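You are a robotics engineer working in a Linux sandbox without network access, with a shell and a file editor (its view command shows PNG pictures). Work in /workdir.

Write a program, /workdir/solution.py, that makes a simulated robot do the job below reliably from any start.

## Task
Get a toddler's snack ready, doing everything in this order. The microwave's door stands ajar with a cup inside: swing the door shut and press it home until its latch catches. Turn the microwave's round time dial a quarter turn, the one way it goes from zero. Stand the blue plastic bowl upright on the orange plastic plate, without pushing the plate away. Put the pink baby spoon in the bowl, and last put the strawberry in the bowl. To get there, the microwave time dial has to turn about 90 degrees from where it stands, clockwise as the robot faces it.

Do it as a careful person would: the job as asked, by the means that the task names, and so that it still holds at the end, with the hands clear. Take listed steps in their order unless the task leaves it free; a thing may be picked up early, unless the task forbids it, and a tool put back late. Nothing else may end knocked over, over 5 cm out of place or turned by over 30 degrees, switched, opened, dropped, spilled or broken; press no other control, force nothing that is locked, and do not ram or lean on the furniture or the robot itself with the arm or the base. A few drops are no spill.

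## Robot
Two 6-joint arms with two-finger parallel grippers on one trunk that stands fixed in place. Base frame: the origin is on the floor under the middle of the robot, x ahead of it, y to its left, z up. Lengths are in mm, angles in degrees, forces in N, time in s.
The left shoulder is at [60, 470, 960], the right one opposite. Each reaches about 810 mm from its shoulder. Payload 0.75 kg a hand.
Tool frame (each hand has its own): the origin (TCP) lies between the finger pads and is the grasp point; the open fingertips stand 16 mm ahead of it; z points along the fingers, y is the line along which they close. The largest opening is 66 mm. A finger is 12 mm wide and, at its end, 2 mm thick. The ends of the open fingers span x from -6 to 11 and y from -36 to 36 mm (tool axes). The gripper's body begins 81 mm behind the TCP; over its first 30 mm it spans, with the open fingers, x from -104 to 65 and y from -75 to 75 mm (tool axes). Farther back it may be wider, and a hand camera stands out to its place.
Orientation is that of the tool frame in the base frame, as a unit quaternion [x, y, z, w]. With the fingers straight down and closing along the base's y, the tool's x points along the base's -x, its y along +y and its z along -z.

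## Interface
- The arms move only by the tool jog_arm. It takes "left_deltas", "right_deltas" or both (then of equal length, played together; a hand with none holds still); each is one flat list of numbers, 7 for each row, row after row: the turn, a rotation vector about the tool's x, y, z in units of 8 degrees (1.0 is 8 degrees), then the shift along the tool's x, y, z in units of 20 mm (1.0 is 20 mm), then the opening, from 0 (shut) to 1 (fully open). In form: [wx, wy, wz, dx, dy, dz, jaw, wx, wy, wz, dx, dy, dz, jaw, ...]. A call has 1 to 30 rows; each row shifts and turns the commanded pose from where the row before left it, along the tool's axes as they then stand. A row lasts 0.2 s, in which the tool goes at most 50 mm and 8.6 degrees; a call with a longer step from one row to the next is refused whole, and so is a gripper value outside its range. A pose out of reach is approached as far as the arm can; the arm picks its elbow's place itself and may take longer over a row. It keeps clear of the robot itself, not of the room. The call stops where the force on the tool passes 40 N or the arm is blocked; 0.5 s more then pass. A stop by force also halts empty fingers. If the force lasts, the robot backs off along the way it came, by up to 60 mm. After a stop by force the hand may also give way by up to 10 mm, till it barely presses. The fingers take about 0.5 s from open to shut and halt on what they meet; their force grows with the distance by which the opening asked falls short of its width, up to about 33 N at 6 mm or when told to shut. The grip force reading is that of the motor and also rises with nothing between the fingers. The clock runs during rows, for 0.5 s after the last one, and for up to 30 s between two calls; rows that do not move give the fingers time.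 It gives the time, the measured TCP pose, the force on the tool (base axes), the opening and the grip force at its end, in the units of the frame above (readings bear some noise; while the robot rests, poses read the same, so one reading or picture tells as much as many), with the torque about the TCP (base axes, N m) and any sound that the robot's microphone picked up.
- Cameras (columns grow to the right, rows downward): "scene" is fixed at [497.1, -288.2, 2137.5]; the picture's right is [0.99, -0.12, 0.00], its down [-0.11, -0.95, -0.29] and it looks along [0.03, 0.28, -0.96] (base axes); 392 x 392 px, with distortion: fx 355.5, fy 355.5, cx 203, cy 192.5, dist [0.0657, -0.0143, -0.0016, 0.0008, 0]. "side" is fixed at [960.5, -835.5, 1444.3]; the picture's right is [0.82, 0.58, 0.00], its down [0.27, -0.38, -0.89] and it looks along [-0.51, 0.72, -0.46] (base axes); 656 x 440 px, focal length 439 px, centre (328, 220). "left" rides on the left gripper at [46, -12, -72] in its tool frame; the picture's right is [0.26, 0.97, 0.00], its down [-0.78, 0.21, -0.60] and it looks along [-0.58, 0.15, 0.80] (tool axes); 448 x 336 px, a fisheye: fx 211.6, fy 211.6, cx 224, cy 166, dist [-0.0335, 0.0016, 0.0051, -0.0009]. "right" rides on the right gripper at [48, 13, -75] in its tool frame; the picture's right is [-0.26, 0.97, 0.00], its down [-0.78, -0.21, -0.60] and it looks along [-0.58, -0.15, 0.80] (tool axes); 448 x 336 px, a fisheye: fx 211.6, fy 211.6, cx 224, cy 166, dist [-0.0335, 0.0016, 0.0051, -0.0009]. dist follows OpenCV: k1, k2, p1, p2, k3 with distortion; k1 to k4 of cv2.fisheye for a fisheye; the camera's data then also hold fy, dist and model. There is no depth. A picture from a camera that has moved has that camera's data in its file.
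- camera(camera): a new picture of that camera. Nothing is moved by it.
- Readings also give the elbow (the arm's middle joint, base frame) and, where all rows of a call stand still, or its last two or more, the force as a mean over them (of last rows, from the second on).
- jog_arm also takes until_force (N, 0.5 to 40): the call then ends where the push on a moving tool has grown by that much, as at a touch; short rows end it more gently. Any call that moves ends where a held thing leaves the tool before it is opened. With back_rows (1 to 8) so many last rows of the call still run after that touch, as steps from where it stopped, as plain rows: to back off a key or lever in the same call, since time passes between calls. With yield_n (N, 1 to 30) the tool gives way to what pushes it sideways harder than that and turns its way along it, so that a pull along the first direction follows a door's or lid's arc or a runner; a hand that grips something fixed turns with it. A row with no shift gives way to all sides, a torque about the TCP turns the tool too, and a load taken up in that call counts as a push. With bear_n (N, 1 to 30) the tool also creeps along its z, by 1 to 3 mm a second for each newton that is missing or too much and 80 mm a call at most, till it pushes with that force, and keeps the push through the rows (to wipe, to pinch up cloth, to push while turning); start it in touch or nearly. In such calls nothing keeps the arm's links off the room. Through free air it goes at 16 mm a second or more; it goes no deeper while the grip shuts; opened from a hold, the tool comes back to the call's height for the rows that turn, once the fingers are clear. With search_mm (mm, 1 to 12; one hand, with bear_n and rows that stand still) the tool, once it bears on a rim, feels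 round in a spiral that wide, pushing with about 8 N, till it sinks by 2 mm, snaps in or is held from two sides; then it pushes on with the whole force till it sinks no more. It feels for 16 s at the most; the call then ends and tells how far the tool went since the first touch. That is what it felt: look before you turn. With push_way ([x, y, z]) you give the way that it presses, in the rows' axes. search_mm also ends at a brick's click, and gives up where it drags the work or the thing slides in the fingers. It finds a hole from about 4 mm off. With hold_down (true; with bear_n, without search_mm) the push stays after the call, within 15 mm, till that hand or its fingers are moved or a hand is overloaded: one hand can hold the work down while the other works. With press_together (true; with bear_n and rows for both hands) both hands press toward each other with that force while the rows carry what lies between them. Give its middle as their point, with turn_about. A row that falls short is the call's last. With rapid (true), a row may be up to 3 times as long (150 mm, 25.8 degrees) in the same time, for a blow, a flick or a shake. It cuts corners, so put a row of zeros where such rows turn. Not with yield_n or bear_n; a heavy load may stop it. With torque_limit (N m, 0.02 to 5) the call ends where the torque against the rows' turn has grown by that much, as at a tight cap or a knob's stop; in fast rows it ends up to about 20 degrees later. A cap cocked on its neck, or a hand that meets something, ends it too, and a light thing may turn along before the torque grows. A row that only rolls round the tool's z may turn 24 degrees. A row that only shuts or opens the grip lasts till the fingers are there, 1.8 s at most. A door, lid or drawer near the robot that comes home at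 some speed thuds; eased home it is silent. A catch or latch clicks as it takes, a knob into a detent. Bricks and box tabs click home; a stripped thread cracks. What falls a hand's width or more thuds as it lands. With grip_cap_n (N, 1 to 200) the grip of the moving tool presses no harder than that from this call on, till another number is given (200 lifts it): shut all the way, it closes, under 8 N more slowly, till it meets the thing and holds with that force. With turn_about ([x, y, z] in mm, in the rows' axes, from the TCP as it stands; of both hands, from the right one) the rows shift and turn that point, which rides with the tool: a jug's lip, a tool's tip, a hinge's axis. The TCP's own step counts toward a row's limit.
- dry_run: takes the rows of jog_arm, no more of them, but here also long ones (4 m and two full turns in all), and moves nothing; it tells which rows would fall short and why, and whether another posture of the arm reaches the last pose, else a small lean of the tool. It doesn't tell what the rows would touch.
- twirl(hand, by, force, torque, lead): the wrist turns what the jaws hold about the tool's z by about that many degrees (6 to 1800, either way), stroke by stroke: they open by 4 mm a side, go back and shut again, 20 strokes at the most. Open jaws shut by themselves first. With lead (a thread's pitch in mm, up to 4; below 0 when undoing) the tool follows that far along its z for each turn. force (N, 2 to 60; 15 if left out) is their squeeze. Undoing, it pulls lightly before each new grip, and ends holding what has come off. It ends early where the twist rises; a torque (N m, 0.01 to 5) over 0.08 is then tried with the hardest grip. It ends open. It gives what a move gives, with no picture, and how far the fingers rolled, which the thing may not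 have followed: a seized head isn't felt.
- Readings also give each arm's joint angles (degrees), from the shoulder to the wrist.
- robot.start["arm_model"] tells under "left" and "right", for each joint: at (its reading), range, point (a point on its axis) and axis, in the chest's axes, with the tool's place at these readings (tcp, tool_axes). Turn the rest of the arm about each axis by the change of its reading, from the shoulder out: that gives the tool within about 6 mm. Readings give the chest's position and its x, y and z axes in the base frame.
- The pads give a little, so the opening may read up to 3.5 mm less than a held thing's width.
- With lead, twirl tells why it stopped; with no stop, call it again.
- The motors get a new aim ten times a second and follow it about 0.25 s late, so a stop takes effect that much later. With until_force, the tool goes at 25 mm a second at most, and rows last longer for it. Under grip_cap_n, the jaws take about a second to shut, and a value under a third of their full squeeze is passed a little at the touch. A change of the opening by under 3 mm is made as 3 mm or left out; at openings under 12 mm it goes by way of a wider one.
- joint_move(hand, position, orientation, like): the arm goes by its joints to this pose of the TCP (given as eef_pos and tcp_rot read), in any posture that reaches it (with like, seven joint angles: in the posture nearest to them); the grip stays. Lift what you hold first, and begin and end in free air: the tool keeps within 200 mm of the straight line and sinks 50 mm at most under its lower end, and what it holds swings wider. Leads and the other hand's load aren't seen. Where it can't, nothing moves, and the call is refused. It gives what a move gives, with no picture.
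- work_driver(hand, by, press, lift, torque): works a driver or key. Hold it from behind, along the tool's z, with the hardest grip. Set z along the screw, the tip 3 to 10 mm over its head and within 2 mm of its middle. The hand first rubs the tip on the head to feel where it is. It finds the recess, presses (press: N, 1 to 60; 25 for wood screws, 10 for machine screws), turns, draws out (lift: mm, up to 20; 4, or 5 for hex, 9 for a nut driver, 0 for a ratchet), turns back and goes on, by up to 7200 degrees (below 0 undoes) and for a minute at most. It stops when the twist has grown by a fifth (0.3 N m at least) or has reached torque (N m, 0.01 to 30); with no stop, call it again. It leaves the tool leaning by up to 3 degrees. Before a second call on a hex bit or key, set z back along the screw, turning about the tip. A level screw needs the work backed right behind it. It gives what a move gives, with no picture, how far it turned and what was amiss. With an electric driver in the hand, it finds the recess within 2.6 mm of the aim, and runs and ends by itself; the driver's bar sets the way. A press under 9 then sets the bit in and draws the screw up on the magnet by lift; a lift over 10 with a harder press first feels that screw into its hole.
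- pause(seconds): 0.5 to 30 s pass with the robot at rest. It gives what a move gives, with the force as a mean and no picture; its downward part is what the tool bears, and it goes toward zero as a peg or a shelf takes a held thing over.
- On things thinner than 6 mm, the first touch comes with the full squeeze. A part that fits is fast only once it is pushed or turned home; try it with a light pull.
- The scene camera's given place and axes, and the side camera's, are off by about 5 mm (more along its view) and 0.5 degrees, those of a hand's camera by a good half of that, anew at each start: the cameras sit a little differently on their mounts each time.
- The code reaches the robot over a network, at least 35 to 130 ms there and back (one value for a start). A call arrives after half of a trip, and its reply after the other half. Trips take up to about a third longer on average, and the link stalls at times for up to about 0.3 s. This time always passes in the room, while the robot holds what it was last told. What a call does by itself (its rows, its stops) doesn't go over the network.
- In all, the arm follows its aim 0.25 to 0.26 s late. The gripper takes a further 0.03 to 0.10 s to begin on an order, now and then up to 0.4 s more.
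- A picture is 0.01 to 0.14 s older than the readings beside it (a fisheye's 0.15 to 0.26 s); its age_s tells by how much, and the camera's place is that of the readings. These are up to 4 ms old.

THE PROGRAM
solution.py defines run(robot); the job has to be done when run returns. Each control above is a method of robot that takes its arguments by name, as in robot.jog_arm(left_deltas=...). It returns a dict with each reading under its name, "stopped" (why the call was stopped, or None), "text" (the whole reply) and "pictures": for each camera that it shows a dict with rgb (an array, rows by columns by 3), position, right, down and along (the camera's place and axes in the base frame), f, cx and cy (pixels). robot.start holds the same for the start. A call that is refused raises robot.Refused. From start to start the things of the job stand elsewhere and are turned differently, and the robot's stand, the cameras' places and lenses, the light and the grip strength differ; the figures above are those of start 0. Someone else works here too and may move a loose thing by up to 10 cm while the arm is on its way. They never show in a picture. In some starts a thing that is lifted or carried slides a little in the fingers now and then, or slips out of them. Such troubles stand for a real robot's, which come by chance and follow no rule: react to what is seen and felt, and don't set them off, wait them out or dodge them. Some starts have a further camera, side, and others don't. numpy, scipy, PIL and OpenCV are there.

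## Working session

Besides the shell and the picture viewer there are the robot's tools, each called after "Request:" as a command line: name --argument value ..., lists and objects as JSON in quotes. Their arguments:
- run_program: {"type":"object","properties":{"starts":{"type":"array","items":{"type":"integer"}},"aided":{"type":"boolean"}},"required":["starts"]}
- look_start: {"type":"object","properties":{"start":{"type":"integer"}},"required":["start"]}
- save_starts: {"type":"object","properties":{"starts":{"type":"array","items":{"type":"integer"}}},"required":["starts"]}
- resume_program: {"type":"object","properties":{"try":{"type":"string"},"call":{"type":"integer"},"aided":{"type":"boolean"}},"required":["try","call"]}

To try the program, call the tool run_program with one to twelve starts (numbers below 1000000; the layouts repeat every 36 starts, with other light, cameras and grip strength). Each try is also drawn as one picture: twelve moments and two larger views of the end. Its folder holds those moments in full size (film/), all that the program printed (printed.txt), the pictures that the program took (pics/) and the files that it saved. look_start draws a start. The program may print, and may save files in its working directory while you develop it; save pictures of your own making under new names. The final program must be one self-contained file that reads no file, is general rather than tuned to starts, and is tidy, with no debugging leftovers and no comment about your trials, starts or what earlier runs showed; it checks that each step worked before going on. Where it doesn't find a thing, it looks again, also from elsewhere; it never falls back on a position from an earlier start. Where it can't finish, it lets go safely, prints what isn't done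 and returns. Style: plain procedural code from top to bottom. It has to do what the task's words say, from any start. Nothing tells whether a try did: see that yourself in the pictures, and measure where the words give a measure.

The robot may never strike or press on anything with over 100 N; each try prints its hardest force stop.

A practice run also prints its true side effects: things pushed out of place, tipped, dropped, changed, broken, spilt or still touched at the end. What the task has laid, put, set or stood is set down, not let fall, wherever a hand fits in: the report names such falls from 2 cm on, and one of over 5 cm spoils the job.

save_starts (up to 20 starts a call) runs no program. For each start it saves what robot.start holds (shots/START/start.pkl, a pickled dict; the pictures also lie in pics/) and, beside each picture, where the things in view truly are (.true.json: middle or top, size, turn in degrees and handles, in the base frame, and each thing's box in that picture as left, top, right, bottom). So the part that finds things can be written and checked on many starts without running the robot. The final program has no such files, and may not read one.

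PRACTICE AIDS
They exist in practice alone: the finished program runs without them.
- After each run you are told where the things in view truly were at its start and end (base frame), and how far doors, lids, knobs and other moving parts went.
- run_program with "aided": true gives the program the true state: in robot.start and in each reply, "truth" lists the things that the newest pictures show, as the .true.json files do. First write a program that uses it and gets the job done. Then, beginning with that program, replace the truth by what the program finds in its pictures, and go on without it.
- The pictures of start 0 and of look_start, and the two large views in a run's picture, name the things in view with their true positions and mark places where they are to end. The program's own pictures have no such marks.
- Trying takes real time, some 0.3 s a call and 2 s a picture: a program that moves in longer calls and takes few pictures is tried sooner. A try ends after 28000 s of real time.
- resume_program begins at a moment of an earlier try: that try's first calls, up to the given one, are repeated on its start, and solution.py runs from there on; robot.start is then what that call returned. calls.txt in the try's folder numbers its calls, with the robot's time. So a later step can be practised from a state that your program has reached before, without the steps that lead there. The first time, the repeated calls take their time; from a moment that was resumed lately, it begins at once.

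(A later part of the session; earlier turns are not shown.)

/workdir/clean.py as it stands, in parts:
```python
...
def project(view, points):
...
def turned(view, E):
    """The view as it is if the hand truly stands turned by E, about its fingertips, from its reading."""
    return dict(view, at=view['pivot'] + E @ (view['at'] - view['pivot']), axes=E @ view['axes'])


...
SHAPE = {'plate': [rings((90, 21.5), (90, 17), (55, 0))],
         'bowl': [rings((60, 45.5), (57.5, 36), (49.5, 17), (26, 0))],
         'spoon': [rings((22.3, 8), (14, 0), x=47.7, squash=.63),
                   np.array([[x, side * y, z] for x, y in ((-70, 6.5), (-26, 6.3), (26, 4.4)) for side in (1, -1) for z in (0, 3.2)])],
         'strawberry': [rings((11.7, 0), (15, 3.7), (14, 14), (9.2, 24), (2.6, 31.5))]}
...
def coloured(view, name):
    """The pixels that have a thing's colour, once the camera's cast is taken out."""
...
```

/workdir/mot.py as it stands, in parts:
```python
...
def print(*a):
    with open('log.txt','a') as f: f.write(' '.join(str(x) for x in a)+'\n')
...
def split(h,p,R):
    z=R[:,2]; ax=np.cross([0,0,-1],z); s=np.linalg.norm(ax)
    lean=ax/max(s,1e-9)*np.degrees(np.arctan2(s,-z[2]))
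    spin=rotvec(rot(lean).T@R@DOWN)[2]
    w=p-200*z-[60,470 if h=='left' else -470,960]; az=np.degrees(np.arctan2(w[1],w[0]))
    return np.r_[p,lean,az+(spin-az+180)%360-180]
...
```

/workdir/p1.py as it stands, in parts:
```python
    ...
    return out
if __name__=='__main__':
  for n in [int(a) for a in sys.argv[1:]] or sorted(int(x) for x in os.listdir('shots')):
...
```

View /workdir/pics/edge.png

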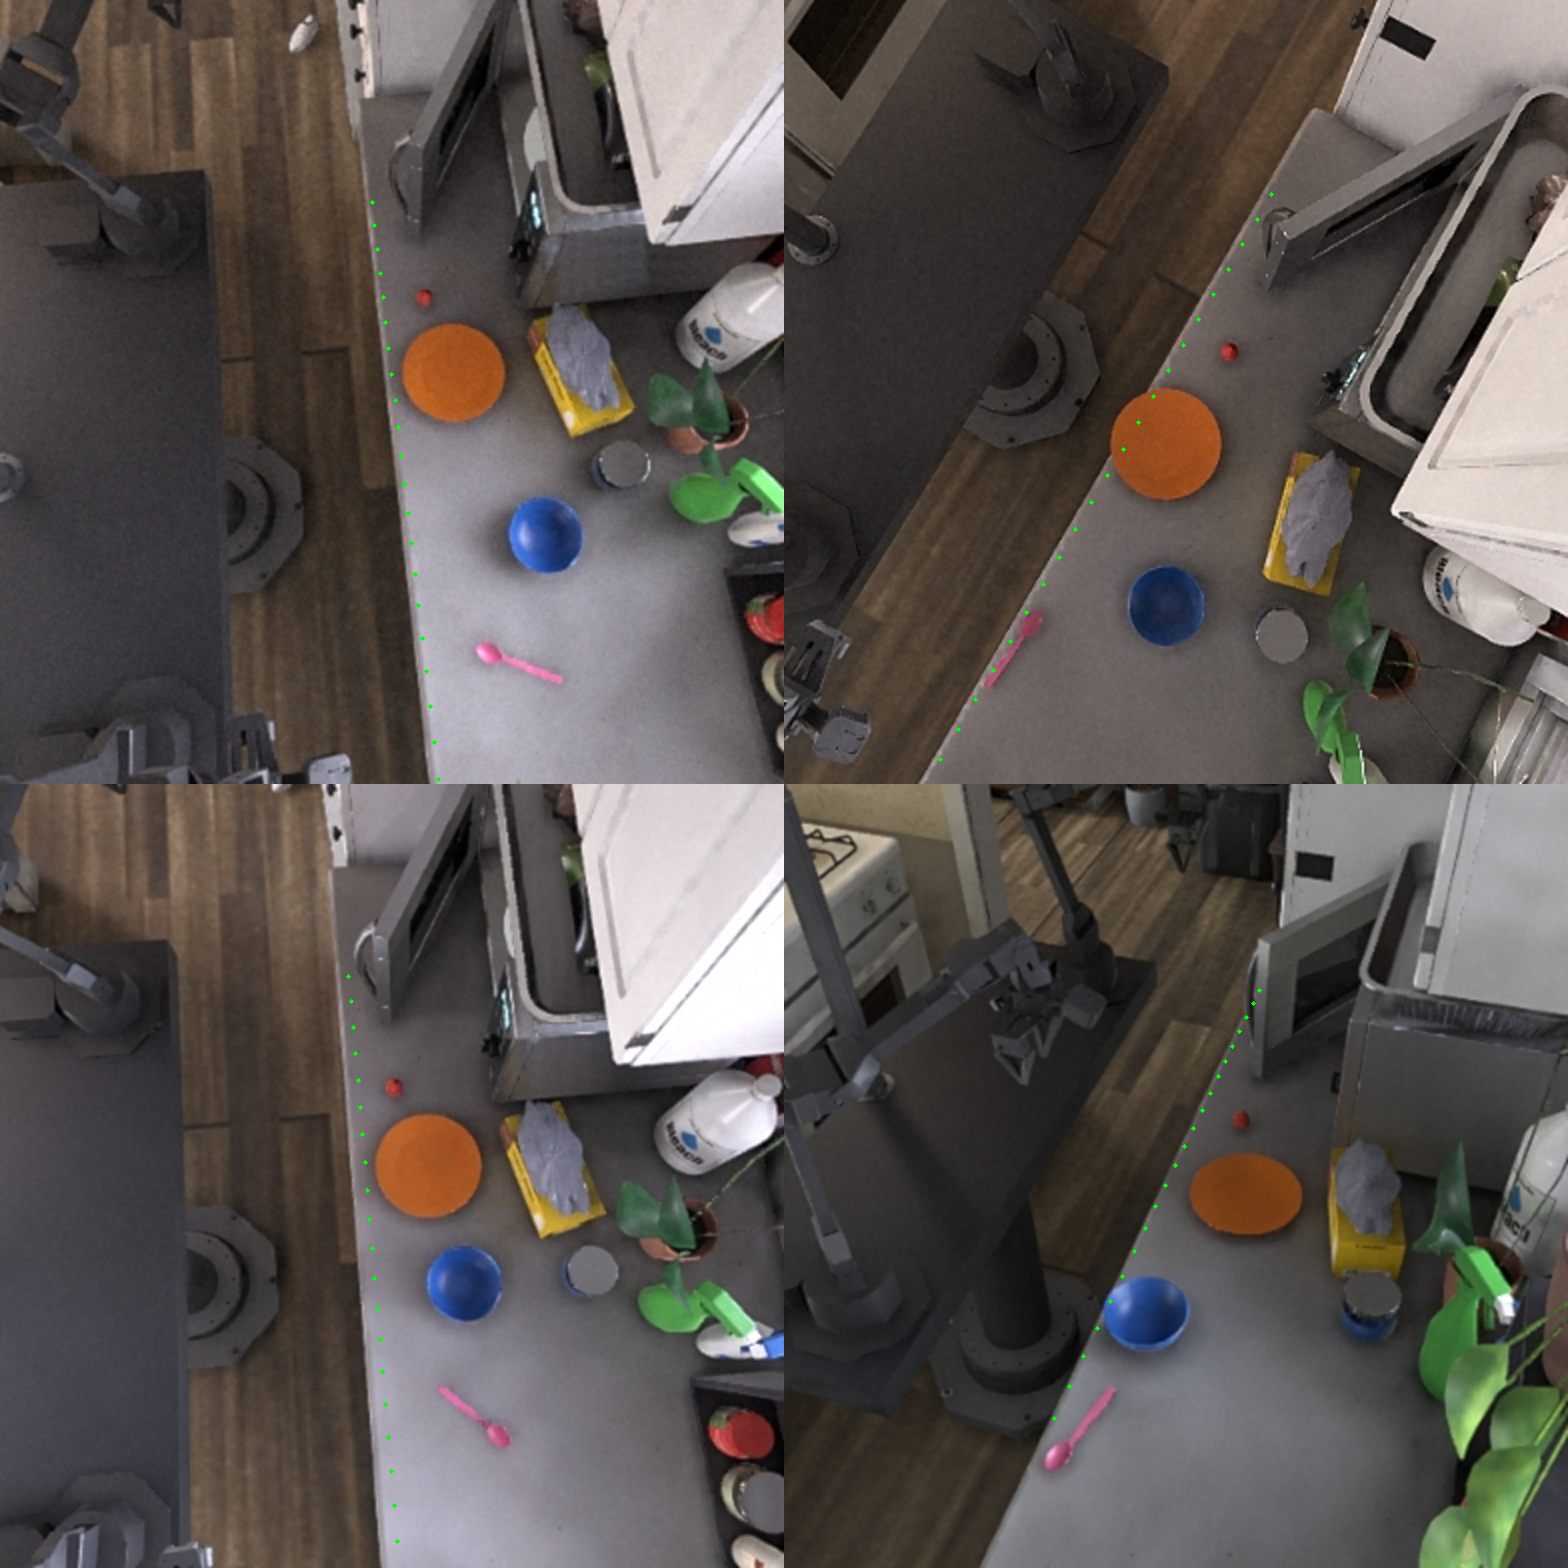

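Request:
run_program --starts '[0,1,6,24,26,29]' --aided true

```text
start 0: the program ran to its end; ended at 579 s after 463 calls; force stops 7, the hardest at 40 N; side effects: none; picture: runs/009_start0/film.png
truly, at the start (base frame, mm): microwave door middle [667.0, 506.0, 1067.0], turned to 30.0 degrees (shut 0.0, open 88.0); microwave time dial middle [748.0, 250.0, 1033.0], turned to 0.0 degrees (shut 0.0, open 240.0); plastic bowl middle [732.0, -220.0, 938.0], turned 7.0 degrees; plastic plate middle [623.0, 79.0, 926.0], turned -69.0 degrees; baby spoon middle [662.0, -410.0, 919.0], turned 64.0 degrees; plastic bowl top [732.0, -220.0, 920.0], turned 7.0 degrees; strawberry middle [590.0, 230.0, 931.0], turned -90.0 degrees; corner cupboard middle door middle [547.0, 929.0, 1112.0], turned to 0.0 degrees (shut 0.0, open 100.0)
truly, at the end (base frame, mm): microwave door middle [767.0, 484.0, 1067.0], turned to 0.0 degrees (shut 0.0, open 88.0); microwave time dial middle [748.0, 250.0, 1033.0], turned to 89.1 degrees (shut 0.0, open 240.0); plastic bowl middle [630.0, 72.0, 944.0], turned 8.0 degrees; plastic plate middle [626.0, 77.0, 926.0], turned -70.0 degrees; baby spoon middle [564.0, -61.0, 919.0], turned -104.0 degrees; plastic bowl top [630.0, 72.0, 926.0], turned 8.0 degrees; strawberry middle [590.0, 230.0, 931.0], turned -90.0 degrees
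truly, parts that move: microwave door turns from 0 (shut) to 88 (open) degrees: 30 at the start, 0 to 30 on the way, 0 at the end; microwave time dial turns from 0 (shut) to 240 (open) degrees: 0 at the start, 0 to 89.1 on the way, 89.1 at the end; corner cupboard middle door turns from 0 (shut) to 100 (open) degrees: 0 at the start, 0 to 0 on the way, 0 at the end; microwave 3 minute key slides from 0 (shut) to 2 (open) mm: -0 at the start, -0 to -0 on the way, -0 at the end; microwave 6 minute key slides from 0 (shut) to 2 (open) mm: -0 at the start, -0 to -0 on the way, -0 at the end; microwave 5 minute key slides from 0 (shut) to 2 (open) mm: -0 at the start, -0 to -0 on the way, -0 at the end; microwave 4 minute key slides from 0 (shut) to 2 (open) mm: -0 at the start, -0 to -0 on the way, -0 at the end; microwave start key slides from 0 (shut) to 2 (open) mm: -0 at the start, -0 to -0 on the way, -0 at the end
Not done: put the spoon in the bowl; put the strawberry in the bowl.

start 1: the program ran to its end; ended at 23 s after 15 calls; force stops 0; side effects: none; picture: runs/009_start1/film.png
truly, at the start (base frame, mm): microwave door middle [668.0, 406.0, 1067.0], turned to 30.0 degrees (shut 0.0, open 88.0); microwave time dial middle [748.0, 149.0, 1033.0], turned to 0.0 degrees (shut 0.0, open 240.0); plastic bowl middle [711.0, -254.0, 938.0], turned 0.0 degrees; plastic plate middle [606.0, -62.0, 926.0], turned -2.0 degrees; baby spoon middle [590.0, -328.0, 919.0], turned 10.0 degrees; plastic bowl top [711.0, -254.0, 920.0], turned 0.0 degrees; strawberry middle [590.0, 130.0, 931.0], turned -90.0 degrees; corner cupboard middle door middle [547.0, 829.0, 1112.0], turned to 0.0 degrees (shut 0.0, open 100.0)
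truly, at the end (base frame, mm): microwave door middle [668.0, 406.0, 1067.0], turned to 30.0 degrees (shut 0.0, open 88.0); microwave time dial middle [748.0, 149.0, 1033.0], turned to 0.0 degrees (shut 0.0, open 240.0); plastic bowl middle [711.0, -254.0, 938.0], turned 0.0 degrees; plastic plate middle [606.0, -62.0, 926.0], turned -2.0 degrees; baby spoon middle [590.0, -328.0, 919.0], turned 10.0 degrees; plastic bowl top [711.0, -254.0, 920.0], turned 0.0 degrees; strawberry middle [590.0, 130.0, 931.0], turned -90.0 degrees; corner cupboard middle door middle [547.0, 829.0, 1112.0], turned to 0.0 degrees (shut 0.0, open 100.0)
truly, parts that move: microwave door turns from 0 (shut) to 88 (open) degrees: 30 at the start, 30 to 30 on the way, 30 at the end; microwave time dial turns from 0 (shut) to 240 (open) degrees: 0 at the start, 0 to 0 on the way, 0 at the end; corner cupboard middle door turns from 0 (shut) to 100 (open) degrees: 0 at the start, 0 to 0 on the way, 0 at the end; microwave 2 minute key slides from 0 (shut) to 2 (open) mm: -0 at the start, -0 to -0 on the way, -0 at the end; microwave 1 minute key slides from 0 (shut) to 2 (open) mm: -0 at the start, -0 to -0 on the way, -0 at the end; microwave 3 minute key slides from 0 (shut) to 2 (open) mm: -0 at the start, -0 to -0 on the way, -0 at the end; microwave 5 minute key slides from 0 (shut) to 2 (open) mm: -0 at the start, -0 to -0 on the way, -0 at the end; microwave 4 minute key slides from 0 (shut) to 2 (open) mm: -0 at the start, -0 to -0 on the way, -0 at the end
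Not done: shut the microwave door; turn the time dial; stand the bowl on the plate; put the spoon in the bowl; put the strawberry in the bowl.

start 6: the program ran to its end; ended at 213 s after 128 calls; force stops 0; side effects: none; picture: runs/009_start6/film.png
truly, at the start (base frame, mm): microwave door middle [617.0, 456.0, 1067.0], turned to 30.0 degrees (shut 0.0, open 88.0); microwave time dial middle [698.0, 200.0, 1033.0], turned to 0.0 degrees (shut 0.0, open 240.0); plastic bowl middle [661.0, -313.0, 938.0], turned 82.0 degrees; plastic plate middle [583.0, -118.0, 926.0], turned -104.0 degrees; baby spoon middle [527.0, -347.0, 919.0], turned 36.0 degrees; plastic bowl top [661.0, -313.0, 920.0], turned 82.0 degrees; strawberry middle [540.0, 180.0, 931.0], turned -90.0 degrees; corner cupboard middle door middle [497.0, 879.0, 1112.0], turned to 0.0 degrees (shut 0.0, open 100.0)
truly, at the end (base frame, mm): microwave door middle [717.0, 434.0, 1067.0], turned to 0.0 degrees (shut 0.0, open 88.0); microwave time dial middle [698.0, 200.0, 1033.0], turned to 92.3 degrees (shut 0.0, open 240.0); plastic bowl middle [561.0, -123.0, 944.0], turned 114.0 degrees; plastic plate middle [583.0, -118.0, 926.0], turned -104.0 degrees; baby spoon middle [527.0, -347.0, 919.0], turned 36.0 degrees; plastic bowl top [561.0, -123.0, 926.0], turned 114.0 degrees; strawberry middle [540.0, 180.0, 931.0], turned -90.0 degrees
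truly, parts that move: microwave door turns from 0 (shut) to 88 (open) degrees: 30 at the start, 0 to 30 on the way, 0 at the end; microwave time dial turns from 0 (shut) to 240 (open) degrees: 0 at the start, 0 to 92.3 on the way, 92.3 at the end; corner cupboard middle door turns from 0 (shut) to 100 (open) degrees: 0 at the start, 0 to 0 on the way, 0 at the end; microwave start key slides from 0 (shut) to 2 (open) mm: -0 at the start, -0 to -0 on the way, -0 at the end; microwave stop key slides from 0 (shut) to 2 (open) mm: -0 at the start, -0 to -0 on the way, -0 at the end; microwave 3 minute key slides from 0 (shut) to 2 (open) mm: -0 at the start, -0 to -0 on the way, -0 at the end; microwave 2 minute key slides from 0 (shut) to 2 (open) mm: -0 at the start, -0 to -0 on the way, -0 at the end; microwave 6 minute key slides from 0 (shut) to 2 (open) mm: -0 at the start, -0 to -0 on the way, -0 at the end
Not done: stand the bowl on the plate; put the spoon in the bowl; put the strawberry in the bowl.

start 24: the program crashed; ended at 264 s after 225 calls; force stops 0; side effects: strawberry is still touched; picture: runs/009_start24/film.png
truly, at the start (base frame, mm): microwave door middle [617.0, 456.0, 1067.0], turned to 30.0 degrees (shut 0.0, open 88.0); microwave time dial middle [698.0, 200.0, 1033.0], turned to 0.0 degrees (shut 0.0, open 240.0); plastic bowl middle [556.0, -267.0, 938.0], turned 85.0 degrees; plastic plate middle [574.0, 31.0, 926.0], turned 89.0 degrees; baby spoon middle [582.0, -412.0, 919.0], turned -67.0 degrees; plastic bowl top [556.0, -267.0, 920.0], turned 85.0 degrees; strawberry middle [540.0, 180.0, 931.0], turned -90.0 degrees; corner cupboard middle door middle [497.0, 879.0, 1112.0], turned to 0.0 degrees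 (shut 0.0, open 100.0)
truly, at the end (base frame, mm): microwave door middle [717.0, 434.0, 1067.0], turned to 0.0 degrees (shut 0.0, open 88.0); microwave time dial middle [698.0, 200.0, 1033.0], turned to 89.9 degrees (shut 0.0, open 240.0); plastic bowl middle [572.0, 17.0, 944.0], turned 87.0 degrees; plastic plate middle [573.0, 23.0, 926.0], turned 88.0 degrees; baby spoon middle [551.0, -3.0, 957.0], turned -46.0 degrees; plastic bowl top [572.0, 17.0, 926.0], turned 87.0 degrees; strawberry middle [556.0, 29.0, 996.0], turned -106.0 degrees; microwave start key middle [707.0, 175.0, 970.0], slid to -0.0 (shut 0.0, open 2.0); microwave 6 minute key middle [707.0, 170.0, 1090.0], slid to -0.0 (shut 0.0, open 2.0); folded trash bag middle [783.0, 10.0, 1006.0], turned -76.0 degrees; trash bag box middle [785.0, 0.0, 955.0], turned -76.0 degrees; microwave 3 minute key middle [707.0, 170.0, 1120.0], slid to -0.0 (shut 0.0, open 2.0); microwave 5 minute key middle [707.0, 200.0, 1090.0], slid to -0.0 (shut 0.0, open 2.0); microwave stop key middle [707.0, 225.0, 970.0], slid to -0.0 (shut 0.0, open 2.0); microwave 2 minute key middle [707.0, 200.0, 1120.0], slid to -0.0 (shut 0.0, open 2.0); microwave cabinet drawer middle [688.0, 176.0, 758.0], slid to 0.0 (shut 0.0, open 400.0)
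truly, parts that move: microwave door turns from 0 (shut) to 88 (open) degrees: 30 at the start, 0 to 30 on the way, 0 at the end; microwave time dial turns from 0 (shut) to 240 (open) degrees: 0 at the start, 0 to 89.9 on the way, 89.9 at the end; corner cupboard middle door turns from 0 (shut) to 100 (open) degrees: 0 at the start, 0 to 0 on the way, 0 at the end; microwave stop key slides from 0 (shut) to 2 (open) mm: -0 at the start, -0 to -0 on the way, -0 at the end; microwave 3 minute key slides from 0 (shut) to 2 (open) mm: -0 at the start, -0 to -0 on the way, -0 at the end; microwave 6 minute key slides from 0 (shut) to 2 (open) mm: -0 at the start, -0 to -0 on the way, -0 at the end; microwave 2 minute key slides from 0 (shut) to 2 (open) mm: -0 at the start, -0 to -0 on the way, -0 at the end; microwave 5 minute key slides from 0 (shut) to 2 (open) mm: -0 at the start, -0 to -0 on the way, -0 at the end
Traceback (most recent call last):
  File "solution.py", line 1063, in run
    try: _run(_R(robot))
         ~~~~^^^^^^^^^^^
  File "solution.py", line 1003, in run
    while steps and steps[0][1]():
                    ~~~~~~~~~~~^^
  File "solution.py", line 1002, in <lambda>
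    ('put the strawberry in the bowl', lambda: serve('strawberry'))]
                                               ~~~~~^^^^^^^^^^^^^^
  File "solution.py", line 1037, in w
    t = _tm.process_time(); r = f(*a, **k); _D['dt'] = round(_tm.process_time() - t, 1)
                                ~^^^^^^^^^
  File "solution.py", line 979, in serve
    put(held[0], name, held[1])
    ~~~^^^^^^^^^^^^^^^^^^^^^^^^
  File "solution.py", line 939, in put
    creep(hand, p + (4 * UP if name == 'bowl' or not way[3] else 0), E.T @ R)
                                                     ~~~^^^
TypeError: 'NoneType' object is not subscriptable

start 26: the program ran to its end; ended at 265 s after 200 calls; force stops 0; side effects: plastic bowl was dropped, not set down; plastic bowl was let fall 5 cm into its place; picture: runs/009_start26/film.png
truly, at the start (base frame, mm): microwave door middle [617.0, 456.0, 1067.0], turned to 30.0 degrees (shut 0.0, open 88.0); microwave time dial middle [698.0, 200.0, 1033.0], turned to 0.0 degrees (shut 0.0, open 240.0); plastic bowl middle [651.0, -223.0, 938.0], turned 14.0 degrees; plastic plate middle [524.0, -6.0, 926.0], turned -180.0 degrees; baby spoon middle [476.0, -406.0, 919.0], turned -6.0 degrees; plastic bowl top [651.0, -223.0, 920.0], turned 14.0 degrees; strawberry middle [540.0, 180.0, 931.0], turned -90.0 degrees; corner cupboard middle door middle [497.0, 879.0, 1112.0], turned to 0.0 degrees (shut 0.0, open 100.0)
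truly, at the end (base frame, mm): microwave door middle [717.0, 434.0, 1067.0], turned to 0.0 degrees (shut 0.0, open 88.0); microwave time dial middle [698.0, 200.0, 1033.0], turned to 89.0 degrees (shut 0.0, open 240.0); plastic bowl middle [499.0, -23.0, 944.0], turned 24.0 degrees; plastic plate middle [524.0, -6.0, 926.0], turned -180.0 degrees; baby spoon middle [528.0, -9.0, 958.0], turned 131.0 degrees; plastic bowl top [499.0, -23.0, 926.0], turned 24.0 degrees; strawberry middle [476.0, -13.0, 944.0], turned -123.0 degrees
truly, parts that move: microwave door turns from 0 (shut) to 88 (open) degrees: 30 at the start, 0 to 30 on the way, 0 at the end; microwave time dial turns from 0 (shut) to 240 (open) degrees: 0 at the start, 0 to 89 on the way, 89 at the end; corner cupboard middle door turns from 0 (shut) to 100 (open) degrees: 0 at the start, 0 to 0 on the way, 0 at the end; microwave 3 minute key slides from 0 (shut) to 2 (open) mm: -0 at the start, -0 to -0 on the way, -0 at the end; microwave 6 minute key slides from 0 (shut) to 2 (open) mm: -0 at the start, -0 to -0 on the way, -0 at the end; microwave 2 minute key slides from 0 (shut) to 2 (open) mm: -0 at the start, -0 to -0 on the way, -0 at the end; microwave 5 minute key slides from 0 (shut) to 2 (open) mm: -0 at the start, -0 to -0 on the way, -0 at the end; microwave 1 minute key slides from 0 (shut) to 2 (open) mm: -0 at the start, -0 to -0 on the way, -0 at the end
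The snack is ready.

start 29: the program ran to its end; ended at 317 s after 274 calls; force stops 0; side effects: none; picture: runs/009_start29/film.png
truly, at the start (base frame, mm): microwave door middle [667.0, 506.0, 1067.0], turned to 30.0 degrees (shut 0.0, open 88.0); microwave time dial middle [748.0, 250.0, 1033.0], turned to 0.0 degrees (shut 0.0, open 240.0); plastic bowl middle [653.0, -112.0, 938.0], turned -2.0 degrees; plastic plate middle [607.0, 80.0, 926.0], turned -65.0 degrees; baby spoon middle [715.0, -348.0, 919.0], turned -178.0 degrees; plastic bowl top [653.0, -112.0, 920.0], turned -2.0 degrees; strawberry middle [590.0, 230.0, 931.0], turned -90.0 degrees; corner cupboard middle door middle [547.0, 929.0, 1112.0], turned to 0.0 degrees (shut 0.0, open 100.0)
truly, at the end (base frame, mm): microwave door middle [767.0, 484.0, 1067.0], turned to 0.0 degrees (shut 0.0, open 88.0); microwave time dial middle [748.0, 250.0, 1033.0], turned to 89.5 degrees (shut 0.0, open 240.0); plastic bowl middle [603.0, 77.0, 944.0], turned 11.0 degrees; plastic plate middle [608.0, 75.0, 926.0], turned -68.0 degrees; baby spoon middle [715.0, -348.0, 919.0], turned -178.0 degrees; plastic bowl top [603.0, 77.0, 926.0], turned 11.0 degrees; strawberry middle [590.0, 230.0, 931.0], turned -90.0 degrees
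truly, parts that move: microwave door turns from 0 (shut) to 88 (open) degrees: 30 at the start, 0 to 30 on the way, 0 at the end; microwave time dial turns from 0 (shut) to 240 (open) degrees: 0 at the start, 0 to 89.6 on the way, 89.5 at the end; corner cupboard middle door turns from 0 (shut) to 100 (open) degrees: 0 at the start, 0 to 0 on the way, 0 at the end; microwave 6 minute key slides from 0 (shut) to 2 (open) mm: -0 at the start, -0 to -0 on the way, -0 at the end; microwave 2 minute key slides from 0 (shut) to 2 (open) mm: -0 at the start, -0 to -0 on the way, -0 at the end; microwave 5 minute key slides from 0 (shut) to 2 (open) mm: -0 at the start, -0 to -0 on the way, -0 at the end; microwave start key slides from 0 (shut) to 2 (open) mm: -0 at the start, -0 to -0 on the way, -0 at the end; microwave stop key slides from 0 (shut) to 2 (open) mm: -0 at the start, -0 to -0 on the way, -0 at the end
Not done: put the spoon in the bowl; put the strawberry in the bowl.
```

```bash
cd /workdir; cat > lg.sh <<'E'
#!/bin/sh
# lg.sh run start from_call to_call [all]
awk -v a=$3 -v b=$4 -v all=$5 '{ if (match($0,/^ +(\.|locate|jaw|panel|!!|before release|after release) [0-9]+/)) { n=split(substr($0,RSTART,RLENGTH),t," "); c=t[n] } if (c>=a && c<=b && (all!="" || $1!=".")) print }' runs/$1_start$2/log.txt | sed -e 's/array//g; s/  */ /g; s/\[ /[/g; s/(the readings are from.*//; s/the force on the tool passed its limit//' | cut -c1-${W:-200}
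E
chmod +x lg.sh; ./lg.sh 009 1 0 99 a; echo; ./lg.sh 009 6 50 200; echo; ./lg.sh 009 26 70 115 a
```

```text
 . 1 reach r [273.6 -476.5 1145.1] err [-1.4 -6.5 0.1] F [9.6, -0.3, 9.7] w 66.0 J [-4, -23, 0, 94, 2, 110, -3] d 457
 . 2 reach r [274.6 -470.1 1144.1] err [-0.4 -0.1 -0.9] F [-7.5, -1.2, -8.0] w 66.0 J [0, -23, 0, 94, 0, 110, 0] d 457
 . 3 find_microwave l [364.7 151.2 1128.8] err [-0.3 1.2 -6.2] F [-3.0, 14.0, -5.1] w 66.0 J [72, -3, 0, 105, -75, 70, 96] d 412
 panel 4 None 0.0
 . 5 find_microwave l [363.8 300.5 1136.1] err [-1.2 0.5 1.1] F [4.1, -13.4, 4.7] w 66.0 J [60, -30, 0, 128, -74, 59, 89] d 316
 panel 6 None 0.0
 . 7 find_microwave l [366.4 -1. 1136.4] err [1.4 -1. 1.4] F [-2.7, 22.8, -6.9] w 66.0 J [78, 26, 0, 64, -72, 79, 86] d 542
 panel 8 None 0.0
 . 9 find_microwave l [364.8 75.7 1083.8] err [-0.2 -4.3 -6.2] F [2.9, -19.3, 1.8] w 66.0 J [76, 12, 0, 95, -76, 72, 101] d 452
 panel 10 None 0.0
 . 11 find_microwave l [365.4 223.1 1183.8] err [0.4 3.1 3.8] F [2.3, -14.7, 5.1] w 66.0 J [68, -18, 0, 110, -72, 68, 86] d 396
 panel 12 None 0.0
 . 13 find_microwave l [364. -62.2 1106.8] err [-1. 17.8 6.8] F [-4.2, 30.6, -6.9] w 66.0 J [79, 41, 0, 43, -72, 82, 82] d 582
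 panel 14 None 0.0
 . 15 reach l [272.2 474.9 1145.3] err [-2.8 4.9 0.3] F [-8.9, -2.2, -13.4] w 66.0 J [-3, -24, 0, 94, 2, 110, -2] d 456

 locate 50 plate fixed (([568.6, -119.4, 907.4]), 16, ([-0., -0., 0.])) Tplate=[583.0, -118.0, 926.0] yaw -104.0 tilt 0 z[915.0, 937.0] 0.1
 locate 51 bowl fixed (([646.1, -315.8, 906.9]), 3, ([0., -0., 0.])) Tbowl=[661.0, -313.0, 938.0] yaw 82.0 tilt 0 z[915.0, 961.0] 0.1
 locate 52 spoon fixed (([511.8, -350.3, 906.3]), 127, ([0., -0., 0.])) Tspoon=[527.0, -347.0, 919.0] yaw 36.0 tilt 0 z[915.0, 923.0] 0.1
 locate 53 strawberry fixed (([522.9, 181.3, 906.1]), -58, ([0., 0., 0.])) Tstrawberry=[540.0, 180.0, 931.0] yaw -90.0 tilt 0 z[915.0, 948.0] 0.0
 locate 54 bowl fixed (([646.1, -315.6, 907. ]), 3, ([0., -0., 0.])) Tbowl=[661.0, -313.0, 938.0] yaw 82.0 tilt 0 z[915.0, 961.0] 0.1
 plan_pick bowl ('right', ([-51. , 0. , 27.5]), 'tilt 22 toward 0', ([595.1, -315.6, 934.4]), 'tilt 22 toward 0', 512) 0.3
 locate 58 bowl hand (([662.3, -313.1, 909.8]), -39, ([-0.1, -0.4, 0. ])) Tbowl=[661.0, -313.0, 938.0] yaw 82.0 tilt 0 z[915.0, 961.0] 0.1
 locate 63 bowl hand (([662.2, -312.7, 911.1]), -39, ([0.2, -0.4, 0. ])) Tbowl=[661.0, -313.0, 938.0] yaw 82.0 tilt 0 z[915.0, 961.0] 0.1
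 locate 66 bowl hand (([662.5, -312.8, 910.6]), -39, ([0.1, -0.1, 0. ])) Tbowl=[661.0, -313.0, 938.0] yaw 82.0 tilt 0 z[915.0, 961.0] 0.1
 jaw 74 0 w 2.2 grip 32.8
 locate 77 bowl hand held (([663.9, -309.5, 939.3]), 0, ([3.9, 5.7, 0. ])) Tbowl=[661.0, -310.0, 973.0] yaw 87.0 tilt 6 z[942.0, 1004.0] 0.1
 held bowl 2.2 (([-51.1, -0. , 28. ]), ([4.1, 5.5, -4.2])) Tbowl=[661.0, -310.0, 973.0] yaw 87.0 tilt 6 z[942.0, 1004.0]
# pick ['bowl'] True call 77 t 106.8
 plan_place bowl 0.1 [524.3 -144.9 942.4] tilt 17 toward 39 thing [568.6 -119.4 914.4] [0. 0. 30.] goal 539
 locate 83 bowl hand held (([563.3, -118.1, 970.4]), 30, ([0.6, -9.8, 0. ])) Tbowl=[567.0, -120.0, 981.0] yaw 113.0 tilt 1 z[956.0, 1007.0] 0.1
 held bowl 2.2 None Tbowl=[567.0, -120.0, 981.0] yaw 113.0 tilt 1 z[956.0, 1007.0]
 before release 83 Tbowl=[567.0, -120.0, 981.0] yaw 113.0 tilt 1 z[956.0, 1007.0] Tplate=[583.0, -118.0, 926.0] yaw -104.0 tilt 0 z[915.0, 937.0]
 jaw 84 26 w 26.6 grip 0.2
 after release 90 Tbowl=[561.0, -123.0, 944.0] yaw 114.0 tilt 0 z[921.0, 967.0] Tplate=[583.0, -118.0, 926.0] yaw -104.0 tilt 0 z[915.0, 937.0]
 locate 93 bowl fixed (([541.9, -124.9, 905.3]), -3, ([0., 0., 0.])) Tbowl=[561.0, -123.0, 944.0] yaw 114.0 tilt 0 z[921.0, 967.0] 0.1
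 locate 93 plate fixed (([569.1, -119.5, 905.7]), 92, ([0., 0., 0.])) Tplate=[583.0, -118.0, 926.0] yaw -104.0 tilt 0 z[915.0, 937.0] 0.1
# is_done ['bowl'] False call 93 t 129.6
 locate 94 bowl fixed (([542.3, -124.8, 912.1]), 17, ([0., 0., 0.])) Tbowl=[561.0, -123.0, 944.0] yaw 114.0 tilt 0 z[921.0, 967.0] 0.1
 plan_pick bowl ('right', ([-51. , 0. , 27.5]), 'tilt 22 toward 0', ([493.1, -138. , 939.5]), 'tilt 22 toward 15', 507) 0.3
 locate 97 bowl hand None Tbowl=[561.0, -123.0, 944.0] yaw 114.0 tilt 0 z[921.0, 967.0] 0.1
# pick ['bowl'] False call 97 t 136.5
 locate 99 bowl fixed (([542.5, -125. , 912. ]), 17, ([0., 0., 0.])) Tbowl=[561.0, -123.0, 944.0] yaw 114.0 tilt 0 z[921.0, 967.0] 0.1
 plan_pick bowl ('right', ([-51. , 0. , 27.5]), 'tilt 22 toward 0', ([493.2, -138.2, 939.5]), 'tilt 22 toward 15', 507) 0.3
 locate 102 bowl hand None Tbowl=[561.0, -123.0, 944.0] yaw 114.0 tilt 0 z[921.0, 967.0] 0.1
# pick ['bowl'] False call 102 t 148.4
 locate 104 bowl fixed (([542.4, -125.3, 912.1]), 17, ([0., 0., 0.])) Tbowl=[561.0, -123.0, 944.0] yaw 114.0 tilt 0 z[921.0, 967.0] 0.1
 plan_pick bowl ('right', ([-51. , 0. , 27.5]), 'tilt 22 toward 0', ([493.2, -138.5, 939.5]), 'tilt 22 toward 15', 506) 0.3
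 locate 107 bowl hand None Tbowl=[561.0, -123.0, 944.0] yaw 114.0 tilt 0 z[921.0, 967.0] 0.1
# pick ['bowl'] False call 107 t 160.2
 locate 109 bowl fixed (([542.4, -124.9, 912. ]), 17, ([0., 0., 0.])) Tbowl=[561.0, -123.0, 944.0] yaw 114.0 tilt 0 z[921.0, 967.0] 0.1
 plan_pick bowl ('right', ([-51. , 0. , 27.5]), 'tilt 22 toward 0', ([493.2, -138.1, 939.5]), 'tilt 22 toward 15', 507) 0.3
 locate 112 bowl hand None Tbowl=[561.0, -123.0, 944.0] yaw 114.0 tilt 0 z[921.0, 967.0] 0.1
# pick ['bowl'] False call 112 t 171.9
 locate 114 bowl fixed (([542.3, -124.9, 912.1]), 17, ([0., 0., 0.])) Tbowl=[561.0, -123.0, 944.0] yaw 114.0 tilt 0 z[921.0, 967.0] 0.1
 plan_pick bowl ('right', ([-51. , 0. , 27.5]), 'tilt 22 toward 0', ([493. , -138.1, 939.6]), 'tilt 22 toward 15', 507) 0.3
 locate 117 bowl hand None Tbowl=[561.0, -123.0, 944.0] yaw 114.0 tilt 0 z[921.0, 967.0] 0.1
# pick ['bowl'] False call 117 t 183.7
 locate 119 bowl fixed (([542.4, -125. , 912.1]), 17, ([0., 0., 0.])) Tbowl=[561.0, -123.0, 944.0] yaw 114.0 tilt 0 z[921.0, 967.0] 0.1
 plan_pick bowl ('right', ([-51. , 0. , 27.5]), 'tilt 22 toward 0', ([493.1, -138.2, 939.5]), 'tilt 22 toward 15', 507) 0.3
 locate 122 bowl hand None Tbowl=[561.0, -123.0, 944.0] yaw 114.0 tilt 0 z[921.0, 967.0] 0.1
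# pick ['bowl'] False call 122 t 195.4
 locate 124 bowl fixed (([542.5, -124.8, 912.1]), 17, ([0., 0., 0.])) Tbowl=[561.0, -123.0, 944.0] yaw 114.0 tilt 0 z[921.0, 967.0] 0.1
 plan_pick bowl ('right', ([-51. , 0. , 27.5]), 'tilt 22 toward 0', ([493.2, -138.1, 939.5]), 'tilt 22 toward 15', 507) 0.3
 locate 127 bowl hand None Tbowl=[561.0, -123.0, 944.0] yaw 114.0 tilt 0 z[921.0, 967.0] 0.1
# pick ['bowl'] False call 127 t 207.2
# serve ['bowl'] False call 127 t 207.2

 jaw 70 0 w 2.3 grip 26.9
 . 71 reach r [609.1 -248.1 964.4] err [0.2 0.4 -6.6] F [-7.9, -2.9, -9.5] w 2.3 J [21, 33, 0, 60, 1, 65, 81] d 551
 . 72 reach r [609. -248.3 966. ] err [0.1 0.2 -5. ] F [13.6, 4.4, -3.2] w 2.3 J [21, 32, 0, 60, 1, 65, 81] d 551
 locate 73 bowl hand held (([654.9, -224.2, 931.2]), 30, ([-3.6, 6.6, 0. ])) Tbowl=[652.0, -225.0, 968.0] yaw 12.0 tilt 5 z[939.0, 998.0] 0.1
 held bowl 2.3 (([-51.8, 0. , 34.9]), ([0.1, 7.5, 0.7])) Tbowl=[652.0, -225.0, 968.0] yaw 12.0 tilt 5 z[939.0, 998.0]
# pick ['bowl'] True call 73 t 99.5
 plan_place bowl 2.2 [478.7 -52.1 963.9] tilt 21 toward 46 thing [518. -12.8 935.5] [2.7 -6.6 44.9] goal 552
 . 74 carry r [609.3 -248. 977.6] err [0.3 0.3 1.5] F [-3.0, -0.6, -9.5] w 2.3 J [21, 32, 0, 59, 1, 66, 81] d 554
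 . 75 carry r [578.4 -200.5 988.9] err [2. -1.3 3.8] F [21.7, 9.9, 2.8] w 2.3 J [27, 30, 0, 59, 1, 68, 83] d 553
 . 76 carry r [542.8 -149.5 996. ] err [-1.1 0.7 0.7] F [5.7, 3.3, -5.9] w 2.3 J [33, 30, 0, 60, 0, 69, 85] d 553
 . 77 carry r [508.9 -101.9 1014.2] err [-2.4 -0.8 9.9] F [-20.3, -16.6, -10.3] w 2.3 J [39, 30, 0, 56, 0, 72, 87] d 561
 . 78 carry r [479.8 -52.9 1007. ] err [1.1 -0.7 -0.3] F [-19.2, -19.8, -11.0] w 2.3 J [44, 33, 0, 52, 1, 74, 88] d 569
 . 79 reach r [478.5 -51.7 1002.2] err [-0.1 0.5 0.3] F [-3.1, -3.4, 1.6] w 2.3 J [44, 33, 0, 52, 1, 74, 88] d 568
 locate 80 bowl hand held (([525.8, -2.1, 967.8]), 45, ([2.1, 1.3, 0. ])) Tbowl=[512.0, -17.0, 1005.0] yaw 28.0 tilt 5 z[975.0, 1035.0] 0.1
 held bowl 2.3 (([-64. , -0. , 42.3]), ([2.4, -0.6, -1.6])) Tbowl=[512.0, -17.0, 1005.0] yaw 28.0 tilt 5 z[975.0, 1035.0]
 locate 81 plate hand (([525.4, -4.5, 913.1]), -3, ([1.5, 0.3, 0. ])) Tplate=[524.0, -6.0, 926.0] yaw -180.0 tilt 0 z[915.0, 937.0] 0.1
 plan_place bowl 1.0 [476.7 -53.2 957.4] tilt 22 toward 51 thing [525.2 -4.6 923.3] [2.7 -6.6 44.9] goal 545
 . 82 carry r [477.5 -51.5 1001.8] err [-0.6 0.6 1.3] F [2.5, 1.6, -0.4] w 2.3 J [44, 33, 0, 52, 1, 74, 89] d 568
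 . 83 carry r [477.1 -50.5 994.3] err [-0.6 2. -4.5] F [15.7, 17.9, 6.6] w 2.3 J [44, 33, 0, 53, 1, 72, 89] d 566
 . 84 carry r [478. -52.6 994. ] err [0.8 0.2 -3.1] F [14.8, 14.6, 2.8] w 2.3 J [44, 33, 0, 53, 2, 72, 89] d 565
 . 85 carry r [475.9 -54.6 992.7] err [-0.8 -1.4 -2.8] F [21.2, 20.4, 6.7] w 2.3 J [44, 32, 0, 55, 2, 72, 90] d 562
 . 86 reach r [476.7 -53.9 994.1] err [-0. -0.8 -1.4] F [8.5, 8.5, -1.6] w 2.3 J [44, 32, 0, 55, 2, 71, 90] d 562
 locate 87 bowl hand held (([555.9, 25. , 962. ]), 45, ([12.5, -0.9, 0. ])) Tbowl=[512.0, -20.0, 997.0] yaw 26.0 tilt 6 z[966.0, 1028.0] 0.1
 held bowl 2.3 None Tbowl=[512.0, -20.0, 997.0] yaw 26.0 tilt 6 z[966.0, 1028.0]
 before release 87 Tbowl=[512.0, -20.0, 997.0] yaw 26.0 tilt 6 z[966.0, 1028.0] Tplate=[524.0, -6.0, 926.0] yaw -180.0 tilt 0 z[915.0, 937.0]
 jaw 88 26 w 25.6 grip 0.1
 . 89 creep r [475.3 -55.1 999.2] err [-0.7 -0.2 -2.3] F [-1.5, -2.3, -8.3] w 25.6 J [44, 32, 0, 55, 2, 72, 90] d 563
 . 90 creep r [474.8 -55.8 1008.2] err [0. 0.5 1.4] F [1.6, 1.6, -7.0] w 25.6 J [44, 31, 0, 55, 2, 72, 90] d 563
 . 91 creep r [472.8 -57.4 1014. ] err [-0.8 0.2 2. ] F [-0.1, 0.1, -9.4] w 25.6 J [44, 31, 0, 54, 2, 73, 90] d 563
 . 92 creep r [472. -59. 1017.5] err [-0.4 -0.1 0.3] F [-6.9, -6.6, -7.8] w 25.6 J [44, 31, 0, 54, 2, 74, 90] d 564
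 . 93 creep r [471.2 -59.7 1025.9] err [-0.1 0.6 3.3] F [-2.0, -0.3, -8.5] w 25.6 J [44, 30, 0, 53, 2, 75, 90] d 566
 . 94 let_go r [464.5 -67.9 1075.2] err [-0.3 -0.5 7.5] F [-7.5, -5.9, -11.1] w 25.6 J [44, 30, 0, 44, 2, 84, 90] d 581
 after release 94 Tbowl=[506.0, -21.0, 944.0] yaw 30.0 tilt 0 z[921.0, 967.0] Tplate=[524.0, -6.0, 926.0] yaw -180.0 tilt 0 z[915.0, 937.0]
 . 95 reach r [275.3 -477.1 1147.2] err [0.3 -7.1 2.2] F [10.3, 0.4, 8.5] w 65.5 J [-4, -24, 0, 94, 3, 109, -4] d 456
 . 96 reach r [272.8 -470.8 1146.5] err [-2.2 -0.8 1.5] F [-4.2, -1.5, -3.4] w 65.5 J [0, -24, 0, 94, 0, 110, 0] d 456
 locate 97 bowl fixed (([504.4, -23.5, 923. ]), -22, ([0., 0., 0.])) Tbowl=[506.0, -21.0, 944.0] yaw 30.0 tilt 0 z[921.0, 967.0] 0.1
 locate 97 plate fixed (([522.4, -7.3, 924.3]), -3, ([0., 0., 0.])) Tplate=[524.0, -6.0, 926.0] yaw -180.0 tilt 0 z[915.0, 937.0] 0.1
# is_done ['bowl'] True call 97 t 127.5
# serve ['bowl'] True call 97 t 127.5
 locate 98 spoon fixed (([477.9, -403.5, 924.9]), 84, ([-0., -0., 0.])) Tspoon=[476.0, -406.0, 919.0] yaw -6.0 tilt 0 z[915.0, 923.0] 0.1
 plan_pick spoon ('right', ([8. , 0. , 2.6]), 'tilt 30 toward 180', ([478.7, -395.6, 927.6]), 'tilt 30 toward -96', 490) 1.1
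 . 99 reach r [479.8 -360.8 1044.4] err [-2.4 -0. -3.8] F [-21.4, -11.3, -10.7] w 65.5 J [26, 26, 0, 59, -27, 111, 115] d 555
 locate 100 spoon hand (([480.7, -405.4, 926.6]), 83, ([1. , 0.1, 0. ])) Tspoon=[476.0, -406.0, 919.0] yaw -6.0 tilt 0 z[915.0, 923.0] 0.1
 . 101 reach r [484.9 -371.1 997. ] err [0.1 1.6 -0.6] F [19.6, 10.4, 5.0] w 65.5 J [25, 26, 0, 68, -26, 102, 120] d 534
 locate 102 spoon hand (([481.9, -405.6, 921.8]), 84, ([1.8, -1.1, 0. ])) Tspoon=[476.0, -406.0, 919.0] yaw -6.0 tilt 0 z[915.0, 923.0] 0.1
 . 103 reach r [486.1 -379.8 964.5] err [1.1 -1.1 -0.9] F [19.5, 8.7, 1.9] w 65.5 J [24, 26, 0, 74, -25, 96, 121] d 518
 locate 104 spoon hand (([480.4, -406.2, 919.1]), 84, ([2.4, -0.6, 0. ])) Tspoon=[476.0, -406.0, 919.0] yaw -6.0 tilt 0 z[915.0, 923.0] 0.1
 . 105 reach r [483.5 -383.6 948.6] err [0.7 -0.3 -2.1] F [20.7, 10.1, 1.8] w 32.6 J [24, 25, 0, 78, -26, 92, 122] d 507
 . 106 reach r [483.2 -384. 949.7] err [0.4 -0.7 -1. ] F [1.4, 0.2, -6.7] w 32.6 J [24, 25, 0, 78, -26, 93, 122] d 507
 . 107 creep r [481.6 -384.7 945.9] err [-1.2 2.2 0.8] F [19.3, 9.0, 1.5] w 32.6 J [24, 25, 0, 79, -26, 92, 122] d 504
 . 108 creep r [482.7 -390.5 941.3] err [0.2 -0.9 0.7] F [19.5, 9.5, 1.2] w 32.6 J [23, 25, 0, 80, -26, 91, 122] d 501
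 . 109 creep r [482.3 -393.1 936.9] err [0.3 -0.6 1. ] F [20.0, 8.9, 0.1] w 32.6 J [23, 25, 0, 81, -26, 90, 122] d 498
 . 110 creep r [481.7 -394.2 931.7] err [0. 1.2 0.4] F [18.2, 8.9, 0.8] w 32.6 J [22, 25, 0, 82, -26, 89, 123] d 495
 . 111 creep r [480.8 -397.9 927.3] err [-0.4 0.3 0.5] F [7.4, 4.1, 4.7] w 32.6 J [22, 25, 0, 83, -26, 88, 123] d 492
 . 112 touch_down r [480.2 -398.4 924.9] err [-0.6 -0.5 0.6] F [8.2, 4.6, 3.4] w 32.6 J [22, 25, 0, 83, -26, 87, 123] d 490
 . 113 touch_down r [481.4 -398.2 924.1] err [0.6 -0.2 2.3] F [3.6, 2.8, 4.1] w 32.6 J [22, 25, 0, 83, -26, 87, 123] d 490
 . 114 touch_down r [480.7 -398.8 921.9] err [-0.1 -0.9 0.7] F [-4.9, -1.1, 4.3] w 32.6 J [22, 25, 0, 84, -26, 87, 124] d 489
 . 115 touch_down r [480.8 -398.8 921.8] err [-0. -0.9 2.9] F [-6.1, -2.6, 6.7] w 32.4 J [22, 25, 0, 84, -26, 87, 124] d 489
```

```bash
cd /workdir; cat > vw.py <<'E'
"""vw.py run start call... : draws the locate views of those calls, with mask and fit"""
import sys,pickle,numpy as np,cv2
from clean import *
def load(run,start): return pickle.load(open(f'runs/{run}_start{start}/views.pkl','rb'))
def draw(rec,r='old',s=1):
    v,name,level,exp,held,truth,old,call=rec; v=dict(v,rgb=v['rgb'].astype(np.float32))
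    r=old if isinstance(r,str) else r
    im=np.clip(v['rgb']*1.,0,255).astype(np.uint8).copy(); m=coloured(v,name)
    im[(cv2.dilate(m,np.ones((3,3)))>m)]=(255,255,255)
    h=v['hidden']; im[(cv2.dilate(h,np.ones((3,3)))>h)]=(0,255,255)
    for fit,col in ((exp and (*exp,np.eye(3)),(255,255,0)),(r,(0,255,0))):
        if fit:
            for p in project(turned(v,fit[2]),np.vstack(SHAPE[name])@fit[1].T+fit[0]):
                if np.isfinite(p).all() and abs(p).max()<2000: cv2.circle(im,tuple(p.round().astype(int)),1,col,-1)
    cv2.putText(im,f'{call} {name}'+' held'*held,(4,14),0,.5,(255,255,255),1)
    out=np.zeros((392,448,3),np.uint8); im=im[:392,:448]; out[:im.shape[0],:im.shape[1]]=im
    return out[:336] if v['fisheye'] else cv2.resize(out,(384,336)).repeat(1,0)[:, :].copy() if 0 else (out[:336] if v['fisheye'] else np.pad(cv2.resize(out,(384,336)),((0,0),(0,64),(0,0))))
def sheet(ims,f='pics/vw.png',cols=3):
    while len(ims)%cols: ims.append(0*ims[0])
    cv2.imwrite(f,np.vstack([np.hstack(ims[i:i+cols]) for i in range(0,len(ims),cols)])[...,::-1])
if __name__=='__main__':
    ims=[]
    for a in sys.argv[1:]:
        run,start,calls=a.split(':'); V=load(run,start)
        ims+=[draw(r) for r in V if str(r[-1]) in calls.split(',')]
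    sheet(ims)
E
python vw.py 009:6:77,83,97 009:26:73,80,87 008:3:76,82,83; ls runs/009_start1/pics | head; python - <<'E'
import cv2,glob,numpy as np
fs=sorted(glob.glob('/workdir/runs/009_start1/pics/*left.png'))
print(fs); ims=[cv2.imread(f) for f in fs[:3]]
cv2.imwrite('/workdir/pics/a.png',np.hstack(ims))
E
```

```text
000_left.json
000_left.png
000_right.json
000_right.png
000_scene.json
000_scene.png
000_side.json
000_side.png
005_left.json
005_left.png
['/workdir/runs/009_start1/pics/000_left.png', '/workdir/runs/009_start1/pics/005_left.png', '/workdir/runs/009_start1/pics/007_left.png', '/workdir/runs/009_start1/pics/009_left.png', '/workdir/runs/009_start1/pics/012_left.png', '/workdir/runs/009_start1/pics/014_left.png', '/workdir/runs/009_start1/pics/016_left.png']
```

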